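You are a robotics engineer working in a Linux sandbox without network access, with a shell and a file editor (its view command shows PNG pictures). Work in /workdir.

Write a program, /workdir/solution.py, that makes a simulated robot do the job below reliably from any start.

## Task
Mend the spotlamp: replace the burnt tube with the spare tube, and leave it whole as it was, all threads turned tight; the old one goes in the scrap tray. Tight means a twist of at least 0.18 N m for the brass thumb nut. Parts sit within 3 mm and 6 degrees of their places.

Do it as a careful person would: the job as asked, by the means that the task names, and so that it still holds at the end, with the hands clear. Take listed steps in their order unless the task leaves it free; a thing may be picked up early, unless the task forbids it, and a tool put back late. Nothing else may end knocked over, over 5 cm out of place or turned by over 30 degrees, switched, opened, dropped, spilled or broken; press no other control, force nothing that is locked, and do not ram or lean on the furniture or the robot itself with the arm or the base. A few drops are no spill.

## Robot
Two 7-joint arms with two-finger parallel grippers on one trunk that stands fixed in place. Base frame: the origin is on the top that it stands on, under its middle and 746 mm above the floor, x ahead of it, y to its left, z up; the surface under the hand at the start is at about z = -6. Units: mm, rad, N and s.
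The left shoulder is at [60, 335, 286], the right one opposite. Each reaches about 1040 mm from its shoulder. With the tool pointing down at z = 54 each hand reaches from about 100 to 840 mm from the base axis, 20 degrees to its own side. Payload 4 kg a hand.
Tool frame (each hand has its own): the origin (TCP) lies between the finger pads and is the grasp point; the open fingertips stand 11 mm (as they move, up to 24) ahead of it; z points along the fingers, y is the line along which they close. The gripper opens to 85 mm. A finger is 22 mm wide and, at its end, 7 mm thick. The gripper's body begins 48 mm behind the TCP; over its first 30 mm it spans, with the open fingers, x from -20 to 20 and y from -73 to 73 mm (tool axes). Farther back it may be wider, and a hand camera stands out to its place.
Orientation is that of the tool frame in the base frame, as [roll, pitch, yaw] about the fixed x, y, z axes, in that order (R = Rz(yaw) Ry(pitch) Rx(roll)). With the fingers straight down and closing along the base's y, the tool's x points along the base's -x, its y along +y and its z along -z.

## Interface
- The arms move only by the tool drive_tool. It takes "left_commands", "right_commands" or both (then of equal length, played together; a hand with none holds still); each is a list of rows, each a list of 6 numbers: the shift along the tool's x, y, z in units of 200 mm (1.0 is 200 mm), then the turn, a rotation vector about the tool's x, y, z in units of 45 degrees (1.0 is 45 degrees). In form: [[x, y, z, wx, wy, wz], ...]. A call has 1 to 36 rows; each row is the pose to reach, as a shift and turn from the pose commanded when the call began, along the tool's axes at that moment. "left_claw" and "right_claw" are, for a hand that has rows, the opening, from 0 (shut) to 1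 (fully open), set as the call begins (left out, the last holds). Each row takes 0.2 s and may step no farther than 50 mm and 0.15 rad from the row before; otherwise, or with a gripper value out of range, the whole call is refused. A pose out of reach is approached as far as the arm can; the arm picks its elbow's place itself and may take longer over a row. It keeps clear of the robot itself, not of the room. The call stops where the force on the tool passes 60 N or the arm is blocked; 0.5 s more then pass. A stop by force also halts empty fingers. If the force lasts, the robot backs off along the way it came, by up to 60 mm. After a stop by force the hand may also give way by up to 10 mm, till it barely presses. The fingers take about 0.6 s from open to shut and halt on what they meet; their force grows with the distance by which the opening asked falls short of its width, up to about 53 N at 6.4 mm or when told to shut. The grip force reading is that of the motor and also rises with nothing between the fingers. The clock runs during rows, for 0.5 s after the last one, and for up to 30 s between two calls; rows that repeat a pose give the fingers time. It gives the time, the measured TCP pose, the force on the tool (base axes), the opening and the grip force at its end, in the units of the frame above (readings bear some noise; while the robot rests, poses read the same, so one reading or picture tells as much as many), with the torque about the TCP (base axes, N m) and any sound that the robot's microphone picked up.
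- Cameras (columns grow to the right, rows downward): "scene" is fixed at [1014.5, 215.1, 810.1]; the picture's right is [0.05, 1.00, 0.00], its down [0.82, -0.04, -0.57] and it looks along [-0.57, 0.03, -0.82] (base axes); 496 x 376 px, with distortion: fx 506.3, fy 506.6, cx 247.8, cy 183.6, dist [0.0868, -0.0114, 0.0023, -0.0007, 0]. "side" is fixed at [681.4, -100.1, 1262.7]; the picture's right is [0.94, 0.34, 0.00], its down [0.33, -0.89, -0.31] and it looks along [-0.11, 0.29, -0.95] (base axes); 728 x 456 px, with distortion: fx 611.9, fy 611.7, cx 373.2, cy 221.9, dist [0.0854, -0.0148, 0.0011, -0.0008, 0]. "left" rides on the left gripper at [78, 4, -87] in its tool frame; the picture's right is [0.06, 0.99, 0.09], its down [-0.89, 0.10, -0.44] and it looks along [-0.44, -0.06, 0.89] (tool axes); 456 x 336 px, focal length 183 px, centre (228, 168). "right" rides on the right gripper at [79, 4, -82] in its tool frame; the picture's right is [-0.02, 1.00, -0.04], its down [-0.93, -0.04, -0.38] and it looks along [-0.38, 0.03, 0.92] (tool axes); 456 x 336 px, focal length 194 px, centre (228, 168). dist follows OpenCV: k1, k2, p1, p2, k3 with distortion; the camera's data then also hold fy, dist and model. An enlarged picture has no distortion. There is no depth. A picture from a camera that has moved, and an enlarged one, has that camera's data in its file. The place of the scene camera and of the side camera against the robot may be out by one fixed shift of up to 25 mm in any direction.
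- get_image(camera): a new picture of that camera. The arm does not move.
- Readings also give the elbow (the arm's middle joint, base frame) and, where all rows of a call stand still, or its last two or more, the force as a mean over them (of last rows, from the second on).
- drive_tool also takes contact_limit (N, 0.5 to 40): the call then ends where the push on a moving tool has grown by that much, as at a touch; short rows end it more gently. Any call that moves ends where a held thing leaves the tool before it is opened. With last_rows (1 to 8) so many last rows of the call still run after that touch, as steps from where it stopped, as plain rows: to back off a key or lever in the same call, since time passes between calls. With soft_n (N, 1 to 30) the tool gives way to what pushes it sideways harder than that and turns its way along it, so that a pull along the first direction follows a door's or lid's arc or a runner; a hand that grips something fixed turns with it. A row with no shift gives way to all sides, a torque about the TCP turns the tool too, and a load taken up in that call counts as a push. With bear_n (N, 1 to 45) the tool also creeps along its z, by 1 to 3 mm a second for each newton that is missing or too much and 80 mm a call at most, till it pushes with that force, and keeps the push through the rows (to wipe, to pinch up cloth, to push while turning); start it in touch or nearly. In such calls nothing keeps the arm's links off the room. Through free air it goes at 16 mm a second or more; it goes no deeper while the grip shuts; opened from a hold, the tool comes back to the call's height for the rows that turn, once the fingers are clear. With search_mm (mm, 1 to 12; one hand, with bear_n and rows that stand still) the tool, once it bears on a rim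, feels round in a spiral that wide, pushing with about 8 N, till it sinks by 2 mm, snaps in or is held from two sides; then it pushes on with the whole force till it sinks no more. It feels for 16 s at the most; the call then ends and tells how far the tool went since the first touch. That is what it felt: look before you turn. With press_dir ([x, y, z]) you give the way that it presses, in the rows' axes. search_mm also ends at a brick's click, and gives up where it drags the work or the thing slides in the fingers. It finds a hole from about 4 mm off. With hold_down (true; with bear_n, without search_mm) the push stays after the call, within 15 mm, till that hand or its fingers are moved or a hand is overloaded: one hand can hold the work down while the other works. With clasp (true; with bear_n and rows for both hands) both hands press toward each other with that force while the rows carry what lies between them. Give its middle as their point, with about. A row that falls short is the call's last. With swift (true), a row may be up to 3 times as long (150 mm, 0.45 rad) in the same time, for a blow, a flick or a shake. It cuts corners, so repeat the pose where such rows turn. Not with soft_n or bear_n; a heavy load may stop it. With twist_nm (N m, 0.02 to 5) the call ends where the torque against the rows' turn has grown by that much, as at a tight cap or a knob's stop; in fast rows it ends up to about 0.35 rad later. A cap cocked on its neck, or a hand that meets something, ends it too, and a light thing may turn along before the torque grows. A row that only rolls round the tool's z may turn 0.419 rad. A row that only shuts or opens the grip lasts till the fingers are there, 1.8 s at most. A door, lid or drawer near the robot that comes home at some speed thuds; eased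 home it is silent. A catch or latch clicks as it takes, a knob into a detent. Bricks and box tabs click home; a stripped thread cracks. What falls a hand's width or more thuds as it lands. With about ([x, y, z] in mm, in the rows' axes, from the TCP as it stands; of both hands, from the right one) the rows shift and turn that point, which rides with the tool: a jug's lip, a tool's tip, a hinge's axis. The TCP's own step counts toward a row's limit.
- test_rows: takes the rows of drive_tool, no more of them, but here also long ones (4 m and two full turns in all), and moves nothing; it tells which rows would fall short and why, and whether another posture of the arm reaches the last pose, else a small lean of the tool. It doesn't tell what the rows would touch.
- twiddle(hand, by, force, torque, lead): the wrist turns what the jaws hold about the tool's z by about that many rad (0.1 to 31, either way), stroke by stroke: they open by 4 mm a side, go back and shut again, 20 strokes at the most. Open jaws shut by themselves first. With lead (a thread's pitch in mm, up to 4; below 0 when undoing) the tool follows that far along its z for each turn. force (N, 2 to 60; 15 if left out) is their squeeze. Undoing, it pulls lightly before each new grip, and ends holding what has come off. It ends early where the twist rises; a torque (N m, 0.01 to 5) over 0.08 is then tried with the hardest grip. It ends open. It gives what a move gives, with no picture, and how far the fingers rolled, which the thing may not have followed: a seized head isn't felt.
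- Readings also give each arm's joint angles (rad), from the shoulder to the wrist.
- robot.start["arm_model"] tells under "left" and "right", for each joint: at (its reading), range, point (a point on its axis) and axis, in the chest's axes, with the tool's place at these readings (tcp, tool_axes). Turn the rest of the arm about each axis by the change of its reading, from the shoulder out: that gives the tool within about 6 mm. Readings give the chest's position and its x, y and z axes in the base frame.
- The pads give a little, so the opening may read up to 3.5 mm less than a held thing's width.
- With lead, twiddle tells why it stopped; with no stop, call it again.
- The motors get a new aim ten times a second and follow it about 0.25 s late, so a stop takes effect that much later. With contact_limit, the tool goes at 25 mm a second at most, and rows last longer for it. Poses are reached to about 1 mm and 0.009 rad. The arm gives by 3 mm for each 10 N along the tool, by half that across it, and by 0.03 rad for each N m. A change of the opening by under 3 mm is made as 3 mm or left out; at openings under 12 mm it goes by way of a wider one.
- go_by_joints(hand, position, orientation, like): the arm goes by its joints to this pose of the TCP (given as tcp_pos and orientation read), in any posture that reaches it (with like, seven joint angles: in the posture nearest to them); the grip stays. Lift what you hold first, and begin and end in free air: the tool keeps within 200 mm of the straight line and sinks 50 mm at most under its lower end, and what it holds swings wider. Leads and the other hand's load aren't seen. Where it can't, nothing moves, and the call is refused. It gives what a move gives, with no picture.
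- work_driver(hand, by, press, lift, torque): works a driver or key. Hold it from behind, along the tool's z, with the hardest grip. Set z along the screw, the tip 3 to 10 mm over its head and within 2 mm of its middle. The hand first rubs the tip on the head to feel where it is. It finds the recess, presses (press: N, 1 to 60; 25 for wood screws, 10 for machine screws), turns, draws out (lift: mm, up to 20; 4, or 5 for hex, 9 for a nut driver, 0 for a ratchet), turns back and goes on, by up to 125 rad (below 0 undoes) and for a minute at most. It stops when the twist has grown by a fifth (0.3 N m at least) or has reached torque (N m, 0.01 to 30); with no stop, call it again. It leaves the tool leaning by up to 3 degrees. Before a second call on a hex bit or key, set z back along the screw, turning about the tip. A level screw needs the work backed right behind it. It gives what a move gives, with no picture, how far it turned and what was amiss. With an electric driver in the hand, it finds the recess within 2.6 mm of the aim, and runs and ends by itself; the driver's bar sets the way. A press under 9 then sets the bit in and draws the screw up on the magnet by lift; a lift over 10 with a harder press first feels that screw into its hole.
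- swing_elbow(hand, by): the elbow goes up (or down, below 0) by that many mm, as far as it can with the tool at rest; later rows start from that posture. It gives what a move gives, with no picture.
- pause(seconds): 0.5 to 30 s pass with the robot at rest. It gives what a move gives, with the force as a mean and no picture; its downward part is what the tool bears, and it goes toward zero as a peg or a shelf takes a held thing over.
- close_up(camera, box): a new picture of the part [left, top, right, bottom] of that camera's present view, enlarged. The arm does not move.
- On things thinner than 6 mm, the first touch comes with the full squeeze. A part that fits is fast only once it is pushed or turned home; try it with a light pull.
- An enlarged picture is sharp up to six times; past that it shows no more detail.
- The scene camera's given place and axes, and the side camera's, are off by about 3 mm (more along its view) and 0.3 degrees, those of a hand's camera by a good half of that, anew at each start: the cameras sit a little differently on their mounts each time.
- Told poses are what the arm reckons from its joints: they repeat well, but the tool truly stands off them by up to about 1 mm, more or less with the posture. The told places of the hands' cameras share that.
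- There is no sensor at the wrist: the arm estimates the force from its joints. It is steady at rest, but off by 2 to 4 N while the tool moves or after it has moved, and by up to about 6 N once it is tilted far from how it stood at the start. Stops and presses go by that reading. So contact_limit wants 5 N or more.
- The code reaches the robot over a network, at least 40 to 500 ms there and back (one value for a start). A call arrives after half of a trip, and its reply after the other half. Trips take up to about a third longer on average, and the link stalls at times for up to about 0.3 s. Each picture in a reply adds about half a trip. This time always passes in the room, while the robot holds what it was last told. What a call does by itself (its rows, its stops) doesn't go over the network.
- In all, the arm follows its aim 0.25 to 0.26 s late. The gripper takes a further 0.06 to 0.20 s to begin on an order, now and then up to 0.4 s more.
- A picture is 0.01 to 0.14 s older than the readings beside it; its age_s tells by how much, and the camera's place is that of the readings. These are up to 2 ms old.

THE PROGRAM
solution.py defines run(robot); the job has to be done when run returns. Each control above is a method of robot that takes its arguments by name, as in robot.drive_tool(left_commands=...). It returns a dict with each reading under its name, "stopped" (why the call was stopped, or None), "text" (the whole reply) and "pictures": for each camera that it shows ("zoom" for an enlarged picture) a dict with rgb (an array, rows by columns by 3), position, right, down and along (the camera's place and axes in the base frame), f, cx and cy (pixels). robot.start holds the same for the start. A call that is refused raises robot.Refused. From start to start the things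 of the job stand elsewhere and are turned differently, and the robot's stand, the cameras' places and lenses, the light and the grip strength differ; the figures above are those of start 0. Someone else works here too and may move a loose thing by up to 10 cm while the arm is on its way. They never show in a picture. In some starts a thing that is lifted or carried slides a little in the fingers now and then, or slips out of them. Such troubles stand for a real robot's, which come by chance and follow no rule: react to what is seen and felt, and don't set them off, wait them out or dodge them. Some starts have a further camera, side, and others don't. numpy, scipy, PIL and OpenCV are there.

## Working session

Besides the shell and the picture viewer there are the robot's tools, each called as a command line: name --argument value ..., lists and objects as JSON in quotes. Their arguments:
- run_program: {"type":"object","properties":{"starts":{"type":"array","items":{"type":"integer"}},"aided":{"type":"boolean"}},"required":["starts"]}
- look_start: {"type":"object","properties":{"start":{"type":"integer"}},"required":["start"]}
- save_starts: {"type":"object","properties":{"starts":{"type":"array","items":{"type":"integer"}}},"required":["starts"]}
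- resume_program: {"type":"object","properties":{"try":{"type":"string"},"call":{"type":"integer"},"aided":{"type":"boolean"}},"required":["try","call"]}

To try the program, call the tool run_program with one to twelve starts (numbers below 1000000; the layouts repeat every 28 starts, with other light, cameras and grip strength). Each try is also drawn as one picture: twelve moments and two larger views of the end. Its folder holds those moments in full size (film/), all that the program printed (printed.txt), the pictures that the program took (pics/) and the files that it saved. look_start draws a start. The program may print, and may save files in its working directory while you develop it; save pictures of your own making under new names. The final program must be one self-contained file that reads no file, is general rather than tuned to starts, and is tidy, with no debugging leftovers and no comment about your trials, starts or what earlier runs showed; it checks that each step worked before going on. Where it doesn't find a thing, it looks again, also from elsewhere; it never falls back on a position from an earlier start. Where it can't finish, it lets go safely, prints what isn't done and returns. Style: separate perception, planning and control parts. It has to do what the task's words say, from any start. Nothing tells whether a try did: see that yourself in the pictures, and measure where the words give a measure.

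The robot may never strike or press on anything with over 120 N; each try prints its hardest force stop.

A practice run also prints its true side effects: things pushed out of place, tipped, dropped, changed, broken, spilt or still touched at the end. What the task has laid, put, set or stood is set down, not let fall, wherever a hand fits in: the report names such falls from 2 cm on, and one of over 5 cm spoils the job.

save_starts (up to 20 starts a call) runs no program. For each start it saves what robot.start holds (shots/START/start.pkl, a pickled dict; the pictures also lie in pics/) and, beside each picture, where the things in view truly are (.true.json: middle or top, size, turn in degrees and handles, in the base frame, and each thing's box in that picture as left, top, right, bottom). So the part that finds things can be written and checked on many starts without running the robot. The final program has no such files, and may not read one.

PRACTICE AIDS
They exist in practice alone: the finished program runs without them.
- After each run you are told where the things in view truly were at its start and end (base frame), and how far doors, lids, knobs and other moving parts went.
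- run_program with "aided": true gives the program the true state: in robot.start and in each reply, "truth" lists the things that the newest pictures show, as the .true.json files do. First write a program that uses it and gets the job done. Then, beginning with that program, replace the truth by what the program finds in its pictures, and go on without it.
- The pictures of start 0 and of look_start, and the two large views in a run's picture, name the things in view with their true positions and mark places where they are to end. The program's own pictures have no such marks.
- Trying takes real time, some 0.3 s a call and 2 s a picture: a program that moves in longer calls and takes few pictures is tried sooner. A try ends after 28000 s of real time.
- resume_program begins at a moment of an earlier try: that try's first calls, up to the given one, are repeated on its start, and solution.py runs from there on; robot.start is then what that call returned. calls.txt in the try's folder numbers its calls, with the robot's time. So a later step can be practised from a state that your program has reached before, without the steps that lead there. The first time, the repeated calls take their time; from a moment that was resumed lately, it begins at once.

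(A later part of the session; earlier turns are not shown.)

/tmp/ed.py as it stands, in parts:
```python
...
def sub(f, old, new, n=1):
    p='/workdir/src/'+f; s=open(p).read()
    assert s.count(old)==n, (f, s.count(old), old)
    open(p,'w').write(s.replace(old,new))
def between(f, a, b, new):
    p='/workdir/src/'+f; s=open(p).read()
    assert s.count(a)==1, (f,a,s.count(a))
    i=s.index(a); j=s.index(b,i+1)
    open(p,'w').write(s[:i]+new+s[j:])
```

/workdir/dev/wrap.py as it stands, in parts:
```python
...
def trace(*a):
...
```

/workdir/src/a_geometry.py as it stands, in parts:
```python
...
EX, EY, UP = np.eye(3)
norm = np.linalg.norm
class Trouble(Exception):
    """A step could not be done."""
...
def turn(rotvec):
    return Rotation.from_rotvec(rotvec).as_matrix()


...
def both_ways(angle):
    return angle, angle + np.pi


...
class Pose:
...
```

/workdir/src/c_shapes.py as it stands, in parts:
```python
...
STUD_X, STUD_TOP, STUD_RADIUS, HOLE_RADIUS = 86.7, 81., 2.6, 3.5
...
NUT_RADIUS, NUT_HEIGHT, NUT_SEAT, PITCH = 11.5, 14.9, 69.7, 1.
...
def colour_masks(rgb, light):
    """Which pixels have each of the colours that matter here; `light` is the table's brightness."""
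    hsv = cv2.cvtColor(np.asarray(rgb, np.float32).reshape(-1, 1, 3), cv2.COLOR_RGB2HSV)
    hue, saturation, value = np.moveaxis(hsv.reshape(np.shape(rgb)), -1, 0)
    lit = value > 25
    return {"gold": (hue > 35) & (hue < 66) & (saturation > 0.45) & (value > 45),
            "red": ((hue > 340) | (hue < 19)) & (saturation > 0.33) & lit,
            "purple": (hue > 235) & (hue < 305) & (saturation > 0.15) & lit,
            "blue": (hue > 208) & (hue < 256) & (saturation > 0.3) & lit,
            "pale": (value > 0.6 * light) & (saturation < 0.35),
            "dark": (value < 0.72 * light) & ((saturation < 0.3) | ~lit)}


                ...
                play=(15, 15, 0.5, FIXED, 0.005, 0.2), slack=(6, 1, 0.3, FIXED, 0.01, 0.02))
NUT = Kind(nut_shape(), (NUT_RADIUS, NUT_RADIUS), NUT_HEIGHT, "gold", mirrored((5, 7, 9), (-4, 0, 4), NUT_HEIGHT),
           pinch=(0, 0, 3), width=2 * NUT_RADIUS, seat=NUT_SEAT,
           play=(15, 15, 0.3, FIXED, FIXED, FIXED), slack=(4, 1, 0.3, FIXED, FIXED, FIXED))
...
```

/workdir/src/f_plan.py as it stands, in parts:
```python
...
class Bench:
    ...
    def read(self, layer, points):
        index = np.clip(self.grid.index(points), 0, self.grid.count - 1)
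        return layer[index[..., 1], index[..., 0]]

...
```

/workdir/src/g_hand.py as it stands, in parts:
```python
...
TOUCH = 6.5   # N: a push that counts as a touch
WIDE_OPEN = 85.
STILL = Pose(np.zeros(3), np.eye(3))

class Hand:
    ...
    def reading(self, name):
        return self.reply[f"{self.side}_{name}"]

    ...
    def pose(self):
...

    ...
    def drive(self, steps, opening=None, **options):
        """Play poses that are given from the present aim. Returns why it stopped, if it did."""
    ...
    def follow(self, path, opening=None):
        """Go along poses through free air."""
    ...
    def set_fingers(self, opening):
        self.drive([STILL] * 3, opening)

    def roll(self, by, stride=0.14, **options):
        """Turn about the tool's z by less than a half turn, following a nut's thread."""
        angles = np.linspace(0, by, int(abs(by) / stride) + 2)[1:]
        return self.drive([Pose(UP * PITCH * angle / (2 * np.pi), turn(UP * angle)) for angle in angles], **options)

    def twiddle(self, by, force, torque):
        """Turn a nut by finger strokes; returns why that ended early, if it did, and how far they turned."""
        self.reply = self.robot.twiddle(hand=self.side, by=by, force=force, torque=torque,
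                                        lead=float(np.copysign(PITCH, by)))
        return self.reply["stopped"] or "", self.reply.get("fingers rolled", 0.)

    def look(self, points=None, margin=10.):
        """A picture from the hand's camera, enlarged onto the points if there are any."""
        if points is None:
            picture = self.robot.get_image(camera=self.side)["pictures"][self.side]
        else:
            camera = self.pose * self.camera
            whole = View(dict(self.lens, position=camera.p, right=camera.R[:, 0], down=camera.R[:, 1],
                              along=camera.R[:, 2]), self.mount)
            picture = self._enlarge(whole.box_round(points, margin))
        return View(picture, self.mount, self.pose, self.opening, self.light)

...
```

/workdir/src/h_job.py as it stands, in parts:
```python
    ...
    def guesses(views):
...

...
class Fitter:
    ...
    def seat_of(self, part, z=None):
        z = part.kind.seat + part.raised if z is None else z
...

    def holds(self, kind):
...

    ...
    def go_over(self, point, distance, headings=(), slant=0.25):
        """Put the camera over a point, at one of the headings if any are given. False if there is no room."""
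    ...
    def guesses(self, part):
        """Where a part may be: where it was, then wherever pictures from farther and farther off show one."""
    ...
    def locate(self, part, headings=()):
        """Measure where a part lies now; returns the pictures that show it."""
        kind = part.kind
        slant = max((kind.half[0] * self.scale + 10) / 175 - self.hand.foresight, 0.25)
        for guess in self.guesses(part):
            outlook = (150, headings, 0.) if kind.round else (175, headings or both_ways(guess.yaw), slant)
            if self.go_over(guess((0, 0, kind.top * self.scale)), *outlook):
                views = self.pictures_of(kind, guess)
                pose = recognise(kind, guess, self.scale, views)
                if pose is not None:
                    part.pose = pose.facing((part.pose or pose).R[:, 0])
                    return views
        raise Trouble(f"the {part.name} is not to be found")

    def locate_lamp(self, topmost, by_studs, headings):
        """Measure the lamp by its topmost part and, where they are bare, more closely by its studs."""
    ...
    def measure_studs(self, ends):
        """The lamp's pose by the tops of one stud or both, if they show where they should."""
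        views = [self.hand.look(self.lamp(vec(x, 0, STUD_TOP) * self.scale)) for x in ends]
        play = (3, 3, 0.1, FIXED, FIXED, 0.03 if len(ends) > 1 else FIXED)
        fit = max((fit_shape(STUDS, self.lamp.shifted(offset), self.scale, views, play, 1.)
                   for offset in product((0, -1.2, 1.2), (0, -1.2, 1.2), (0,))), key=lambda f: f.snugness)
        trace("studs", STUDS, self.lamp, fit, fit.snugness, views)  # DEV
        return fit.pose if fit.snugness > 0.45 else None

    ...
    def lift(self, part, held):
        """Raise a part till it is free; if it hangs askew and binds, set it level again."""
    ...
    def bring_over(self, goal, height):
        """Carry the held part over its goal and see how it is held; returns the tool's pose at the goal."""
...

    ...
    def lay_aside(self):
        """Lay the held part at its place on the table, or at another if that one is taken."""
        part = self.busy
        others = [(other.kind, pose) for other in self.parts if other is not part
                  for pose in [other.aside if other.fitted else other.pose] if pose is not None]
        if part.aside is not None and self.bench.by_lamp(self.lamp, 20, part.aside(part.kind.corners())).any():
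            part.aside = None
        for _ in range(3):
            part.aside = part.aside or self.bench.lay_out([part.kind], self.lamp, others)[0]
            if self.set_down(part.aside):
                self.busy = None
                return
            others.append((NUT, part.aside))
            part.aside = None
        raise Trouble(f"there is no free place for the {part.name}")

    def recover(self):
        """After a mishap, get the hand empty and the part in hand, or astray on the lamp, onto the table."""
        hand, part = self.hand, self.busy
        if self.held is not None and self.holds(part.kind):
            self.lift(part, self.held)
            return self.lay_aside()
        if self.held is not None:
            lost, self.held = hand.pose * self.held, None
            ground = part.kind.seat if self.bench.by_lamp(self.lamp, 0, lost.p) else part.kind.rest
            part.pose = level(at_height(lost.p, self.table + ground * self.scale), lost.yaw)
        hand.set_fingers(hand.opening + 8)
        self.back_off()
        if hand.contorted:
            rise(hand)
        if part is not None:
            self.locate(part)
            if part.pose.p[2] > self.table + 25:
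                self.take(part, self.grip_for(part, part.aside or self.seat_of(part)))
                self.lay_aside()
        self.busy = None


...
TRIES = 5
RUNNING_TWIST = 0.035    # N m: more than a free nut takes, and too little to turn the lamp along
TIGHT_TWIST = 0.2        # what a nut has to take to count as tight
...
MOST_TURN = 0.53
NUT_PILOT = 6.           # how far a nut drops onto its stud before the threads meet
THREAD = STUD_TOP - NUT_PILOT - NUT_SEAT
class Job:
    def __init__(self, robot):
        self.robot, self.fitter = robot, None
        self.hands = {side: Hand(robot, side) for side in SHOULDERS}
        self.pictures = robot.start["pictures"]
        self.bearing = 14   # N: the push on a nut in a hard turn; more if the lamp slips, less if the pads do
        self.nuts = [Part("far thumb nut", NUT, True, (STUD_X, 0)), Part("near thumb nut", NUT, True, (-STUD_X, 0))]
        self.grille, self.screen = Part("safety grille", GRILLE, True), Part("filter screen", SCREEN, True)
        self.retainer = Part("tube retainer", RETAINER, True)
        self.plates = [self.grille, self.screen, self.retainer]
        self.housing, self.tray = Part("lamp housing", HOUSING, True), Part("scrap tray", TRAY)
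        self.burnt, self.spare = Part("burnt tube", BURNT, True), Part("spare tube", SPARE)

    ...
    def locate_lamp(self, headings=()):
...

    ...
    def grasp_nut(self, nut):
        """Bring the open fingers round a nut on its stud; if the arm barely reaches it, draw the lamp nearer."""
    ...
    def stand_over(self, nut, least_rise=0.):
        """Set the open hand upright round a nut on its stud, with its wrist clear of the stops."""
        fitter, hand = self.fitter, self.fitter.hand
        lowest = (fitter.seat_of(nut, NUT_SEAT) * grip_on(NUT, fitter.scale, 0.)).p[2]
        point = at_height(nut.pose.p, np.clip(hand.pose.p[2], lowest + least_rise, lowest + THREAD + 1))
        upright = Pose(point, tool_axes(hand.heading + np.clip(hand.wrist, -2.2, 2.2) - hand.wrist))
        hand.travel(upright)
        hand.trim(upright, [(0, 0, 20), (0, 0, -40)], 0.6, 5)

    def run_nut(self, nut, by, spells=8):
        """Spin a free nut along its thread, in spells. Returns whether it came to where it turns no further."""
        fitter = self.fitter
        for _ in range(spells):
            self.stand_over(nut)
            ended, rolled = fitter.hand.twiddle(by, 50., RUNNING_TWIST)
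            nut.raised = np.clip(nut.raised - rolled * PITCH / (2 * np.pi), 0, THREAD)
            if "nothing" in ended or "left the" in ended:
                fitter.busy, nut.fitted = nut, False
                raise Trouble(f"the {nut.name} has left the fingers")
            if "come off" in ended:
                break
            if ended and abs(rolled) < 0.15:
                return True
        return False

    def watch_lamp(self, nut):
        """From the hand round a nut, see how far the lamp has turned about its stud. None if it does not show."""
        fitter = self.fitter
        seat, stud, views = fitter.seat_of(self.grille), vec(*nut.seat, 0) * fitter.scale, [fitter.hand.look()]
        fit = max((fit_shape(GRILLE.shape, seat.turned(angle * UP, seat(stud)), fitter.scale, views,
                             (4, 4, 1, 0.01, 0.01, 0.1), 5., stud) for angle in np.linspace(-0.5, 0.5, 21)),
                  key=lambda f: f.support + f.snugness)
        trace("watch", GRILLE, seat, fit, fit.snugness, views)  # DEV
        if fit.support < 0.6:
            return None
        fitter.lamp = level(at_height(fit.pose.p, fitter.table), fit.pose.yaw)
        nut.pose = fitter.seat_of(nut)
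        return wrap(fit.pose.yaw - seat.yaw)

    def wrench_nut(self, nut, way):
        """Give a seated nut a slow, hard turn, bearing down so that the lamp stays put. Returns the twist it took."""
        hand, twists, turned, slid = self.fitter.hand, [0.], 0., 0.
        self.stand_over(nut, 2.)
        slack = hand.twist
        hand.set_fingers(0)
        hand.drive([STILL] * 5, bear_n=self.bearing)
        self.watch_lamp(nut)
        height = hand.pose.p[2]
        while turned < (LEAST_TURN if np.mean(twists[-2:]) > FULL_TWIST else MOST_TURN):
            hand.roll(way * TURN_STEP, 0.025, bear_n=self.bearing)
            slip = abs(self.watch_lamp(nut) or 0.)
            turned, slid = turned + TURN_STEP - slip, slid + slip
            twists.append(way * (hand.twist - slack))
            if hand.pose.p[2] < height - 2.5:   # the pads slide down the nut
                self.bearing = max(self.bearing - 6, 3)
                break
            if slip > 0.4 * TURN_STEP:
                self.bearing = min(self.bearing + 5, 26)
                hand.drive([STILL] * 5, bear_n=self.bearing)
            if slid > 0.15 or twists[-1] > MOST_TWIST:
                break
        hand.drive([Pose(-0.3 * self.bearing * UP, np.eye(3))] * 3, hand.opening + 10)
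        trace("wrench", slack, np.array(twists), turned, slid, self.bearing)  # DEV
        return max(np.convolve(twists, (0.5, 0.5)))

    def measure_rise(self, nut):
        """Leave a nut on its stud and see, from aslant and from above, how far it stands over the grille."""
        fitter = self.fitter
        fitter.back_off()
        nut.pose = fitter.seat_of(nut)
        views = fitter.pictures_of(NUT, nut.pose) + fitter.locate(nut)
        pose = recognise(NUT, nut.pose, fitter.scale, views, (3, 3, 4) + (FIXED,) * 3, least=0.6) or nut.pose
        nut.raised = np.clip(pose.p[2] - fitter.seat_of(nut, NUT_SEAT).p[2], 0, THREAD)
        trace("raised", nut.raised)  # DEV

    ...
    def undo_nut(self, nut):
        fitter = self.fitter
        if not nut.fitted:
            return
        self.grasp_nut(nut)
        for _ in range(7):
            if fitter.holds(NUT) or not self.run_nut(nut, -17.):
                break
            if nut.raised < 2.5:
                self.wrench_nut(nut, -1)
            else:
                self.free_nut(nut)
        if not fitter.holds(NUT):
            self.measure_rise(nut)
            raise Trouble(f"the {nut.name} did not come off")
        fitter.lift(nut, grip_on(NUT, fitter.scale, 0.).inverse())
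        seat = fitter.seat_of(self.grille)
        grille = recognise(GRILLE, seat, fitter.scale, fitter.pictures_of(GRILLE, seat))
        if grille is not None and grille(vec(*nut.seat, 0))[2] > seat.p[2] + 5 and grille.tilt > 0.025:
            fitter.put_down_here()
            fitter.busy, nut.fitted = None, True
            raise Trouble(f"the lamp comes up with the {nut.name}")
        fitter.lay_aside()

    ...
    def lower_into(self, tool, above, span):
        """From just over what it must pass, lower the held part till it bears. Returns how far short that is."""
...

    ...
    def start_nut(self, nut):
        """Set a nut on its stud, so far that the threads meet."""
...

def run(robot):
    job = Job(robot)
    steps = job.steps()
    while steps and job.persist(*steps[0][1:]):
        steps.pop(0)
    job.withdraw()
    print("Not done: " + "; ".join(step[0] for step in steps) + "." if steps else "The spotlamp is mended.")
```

View /workdir/view/a.png

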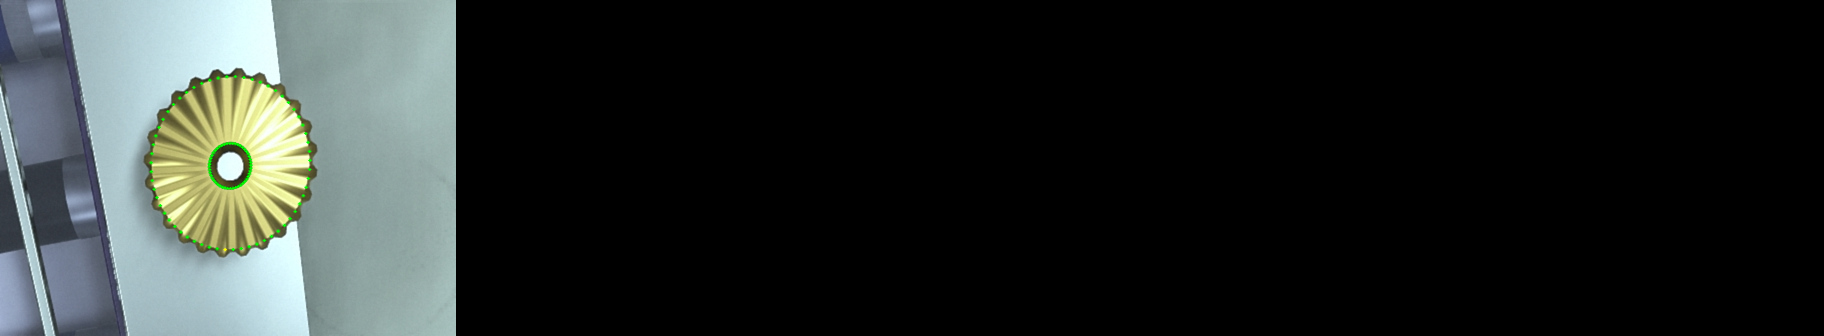

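```bash
cd /workdir && python3 - <<'E'
exec(open('dev/ed.py').read())
sub('c_shapes.py','''            "red": ((hue''','''            "brassy": (hue > 30) & (hue < 78) & (saturation > 0.15) & lit,   # gold, also where it glares
            "red": ((hue''')
sub('c_shapes.py','NUT_HEIGHT, "gold", mirrored','NUT_HEIGHT, "brassy", mirrored')
sub('c_shapes.py','(hue < 66) & (saturation > 0.45)','(hue < 66) & (saturation > 0.45)')
between('h_job.py',"    def run_nut(self","    def watch_lamp(self",'''    def spin_nut(self, nut, by, twist):
        """Turn a nut by finger strokes. Returns whether they met that twist, and how far they turned."""
        fitter = self.fitter
        self.stand_over(nut)
        ended, rolled = fitter.hand.twiddle(by, twist)
        nut.raised = np.clip(nut.raised - rolled * PITCH / (2 * np.pi), 0, THREAD + 2)
        if "nothing" in ended or "left the" in ended:
            fitter.busy, nut.fitted = nut, False
            raise Trouble(f"the {nut.name} has left the fingers")
        return "torque asked for" in ended, rolled

    def try_nut(self, nut, way, twist, turns):
        """Try a nut by short turns: does it hold against that twist, drag the lamp along, or give?"""
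        self.watch_lamp(nut)
        for _ in range(turns):
            if self.spin_nut(nut, 0.15 * way, twist)[0]:
                return "holds"
            if abs(self.watch_lamp(nut) or 0.) > 0.045:
                self.bearing = max(self.bearing, 10)
                return "drags"
        return "gives"

    def run_nut(self, nut, way):
        """Spin a free nut along its thread. Returns whether it came to where it turns no further."""
        gone = 0.
        for _ in range(24):
            met, rolled = self.spin_nut(nut, 16. * way, self.running_twist)
            gone += abs(rolled)
            if self.fitter.holds(NUT) or gone > 80:
                break
            if met and abs(rolled) < 0.15:
                if self.try_nut(nut, way, SEATED_TWIST, 3) != "gives":
                    return True
                self.running_twist = min(self.running_twist + 0.01, 0.08)
        return False

''')
between('h_job.py',"    def wrench_nut(self","    def measure_rise(self",'''    def wrench_nut(self, nut, way):
        """Give a seated nut a hard turn, bearing down as much as the lamp needs to stay put. Returns how far it got."""
        hand, turned, slid, slip = self.fitter.hand, 0., 0., 0.
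        self.stand_over(nut, 3.)
        hand.set_fingers(0)
        while turned < HARD_TURN and slid < 0.2:
            if self.bearing and (slip > 0.04 or not turned):
                hand.drive([STILL] * 6, bear_n=self.bearing)
                self.watch_lamp(nut)
            hand.roll(0.1 * way, 0.03)
            slip = abs(self.watch_lamp(nut) or 0.)
            turned, slid = turned + 0.1 - slip, slid + slip
            if slip > 0.04:
                self.bearing = min(self.bearing + 7, 26)
        hand.drive([Pose(-0.3 * max(hand.reading("wrist_force")[2], 0) * UP, np.eye(3))] * 3, hand.opening + 10)
        trace("wrench", turned, slid, self.bearing)  # DEV
        return turned

''')
sub('h_job.py',"not self.run_nut(nut, -17.)","not self.run_nut(nut, -1)")
sub('h_job.py',"fitter.seat_of(nut, NUT_SEAT).p[2], 0, THREAD)","fitter.seat_of(nut, NUT_SEAT).p[2], 0, THREAD + 2)")
sub('h_job.py',"lowest + THREAD + 1))","lowest + THREAD + 2))")
between('h_job.py',"        for _ in range(3):\n            fitter.go_over(fitter.seat_of(nut, STUD_TOP).p, 150","def run(robot)",'''        for slant in (0., 0.2, 0., 0.35):
            fitter.go_over(fitter.seat_of(nut, STUD_TOP).p, 150, slant=slant)
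            lamp = fitter.measure_studs(nut.seat[:1])
            if lamp is None:
                self.locate_lamp()
                continue
            fitter.lamp = lamp
            tool = fitter.bring_over(fitter.seat_of(nut, STUD_TOP - NUT_PILOT), NUT_PILOT + 26)
            if NUT_PILOT - 2 < self.lower_into(tool, NUT_PILOT + 2.5, 0.) < NUT_PILOT + 4:
                hand.drive([STILL] * 2, bear_n=8, search_mm=3)
            short = hand.pose.p[2] - tool.p[2]
            if fitter.holds(NUT) and -2.5 < short <= NUT_PILOT - 2:
                nut.fitted, nut.raised, nut.pose = True, THREAD + min(short, 1), hand.pose * fitter.held
                fitter.busy = fitter.held = None
                return hand.ease()
            fitter.lift(nut, fitter.held)
        raise Trouble(f"the {nut.name} does not go onto its stud")

    def tighten_nut(self, nut):
        """Tighten a seated nut to the most that the pads will pass on, or by a hard turn if the lamp would follow."""
        for twist, turns in zip(TIGHT_TWISTS, (4, 2, 3)):
            outcome = "drags" if self.bearing else self.try_nut(nut, 1, twist, turns)
            if outcome != "gives":
                return outcome == "holds" or self.wrench_nut(nut, 1) > HARD_TURN / 2 or self.bearing > 20
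        return False

    def do_up_nut(self, nut):
        """Screw a nut down from the start of its thread, tighten it and see that it lies on the grille."""
        if nut.raised > 2.5:
            self.undo_nut(nut)
        if nut.fitted:
            self.grasp_nut(nut)
        else:
            self.start_nut(nut)
        tight = self.run_nut(nut, 1) and nut.raised < 2.5 and self.tighten_nut(nut)
        self.measure_rise(nut)
        if not tight or nut.raised > 2.5:
            raise Trouble(f"the {nut.name} did not come tight on the grille")


''')
between('h_job.py',"RUNNING_TWIST = ","NUT_PILOT = 6.",'''SEATED_TWIST = 0.13      # N m: far more than a free nut takes
TIGHT_TWISTS = (0.32, 0.26, 0.21)
MOST_TWIST = 0.7
HARD_TURN = 0.36         # rad: from seated to well beyond tight
''')
between('h_job.py',"        self.bearing = 14 ","        self.nuts = [",'''        self.running_twist = 0.045   # N m: where a spinning nut is stopped; too little to turn the lamp along
        self.bearing = 0             # N: the push on a nut that the lamp has needed to stay put in a hard turn
''')
sub('h_job.py',"fit.snugness > 0.45 else None","fit.snugness > 0.35 else None")
sub('h_job.py','''        for guess in self.guesses(part):
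            outlook = (150, headings, 0.) if kind.round else (175, headings or both_ways(guess.yaw), slant)
''','''        for guess, aside in zip(self.guesses(part), cycle((0., 0.3, 0.15))):   # from changing angles, against glare
            outlook = (150, headings, aside) if kind.round else (175, headings or both_ways(guess.yaw), slant + aside)
''')
sub('h_job.py','''            self.locate(part)
            if part.pose.p[2] > self.table + 25:
''','''            self.locate(part)
            if part.kind is NUT and norm(part.pose.p - self.seat_of(part).p) < 12:
                part.fitted, part.raised = True, THREAD
            elif part.pose.p[2] > self.table + 25:
''')
between('g_hand.py',"    def twiddle(self","    def look(self",'''    def twiddle(self, by, torque):
        """Turn a nut by finger strokes; returns why that ended early, if it did, and how far they turned."""
        self.reply = self.robot.twiddle(hand=self.side, by=by, force=50., torque=torque,
                                        lead=float(np.copysign(PITCH, by)))
        return self.reply["stopped"] or "", self.reply.get("fingers rolled", 0.)

''')
sub('g_hand.py','''    def roll(self, by, stride=0.14, **options):''','''    def ease(self):
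        """Open the fingers a little, and take back the push with which the upright tool bears down."""
        self.drive([Pose(-GIVE * max(self.reading("wrist_force")[2], 0) * UP, np.eye(3))] * 3, self.opening + 10)

    def roll(self, by, stride=0.14):''')
sub('g_hand.py',"        return self.drive([Pose(UP * PITCH * angle / (2 * np.pi), turn(UP * angle)) for angle in angles], **options)","        self.drive([Pose(UP * PITCH * angle / (2 * np.pi), turn(UP * angle)) for angle in angles])")
sub('g_hand.py',"WIDE_OPEN = 85.\n","GIVE = 0.3    # mm per N along the tool\nWIDE_OPEN = 85.\n")
sub('h_job.py','''        hand.drive([Pose(-0.3 * max(hand.reading("wrist_force")[2], 0) * UP, np.eye(3))] * 3, hand.opening + 10)
''','''        hand.ease()
''')
E
grep -n "itertools" src/a_geometry.py; cat runs/0{23,33}_*/log.txt | grep -E "recognise" | sed -E 's/.*recognise ([A-Z]+) .*sup ([0-9.]+) col ([0-9.]+).*/\1 \2 \3/' | awk '$2>0.8 && $3<0.55 {print $1,$3}' | sort | uniq -c | awk '{printf "%s:%s(x%s) ",$2,$3,$1}'
```

```text
9:from itertools import combinations, product, takewhile, zip_longest
GRILLE:0.00(x9) NUT:0.05(x5) NUT:0.11(x4) NUT:0.16(x1) NUT:0.26(x2) NUT:0.32(x1) NUT:0.47(x2) NUT:0.49(x1) NUT:0.53(x7) SPARE:0.47(x2) 
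```

```bash
cd /workdir && ls && wc -l src/*.py && sed -n 1,30p src/a_geometry.py
```

```text
dev
pics
runs
shots
solution.py
src
start0
view
  134 src/a_geometry.py
  259 src/b_vision.py
  157 src/c_shapes.py
  235 src/d_find.py
  246 src/f_plan.py
  172 src/g_hand.py
  749 src/h_job.py
 1952 total
"""Mend the spotlamp: open it, swap the burnt tube for the spare and close it again.

Perception fits edge models of the parts to the hand camera's pictures, planning chooses the arm,
the grips and the places to lay parts aside, and control carries the steps out and checks them.
Lengths are in mm, angles in rad.
"""
from contextlib import suppress
from dataclasses import dataclass, replace
from itertools import combinations, product, takewhile, zip_longest

import cv2
import numpy as np
from scipy import ndimage
from scipy.spatial import KDTree
from scipy.spatial.transform import Rotation

# ======================================================================================
# Geometry
# ======================================================================================

EX, EY, UP = np.eye(3)
norm = np.linalg.norm


class Trouble(Exception):
    """A step could not be done."""


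def vec(*values):
    return np.array(values, float)
```

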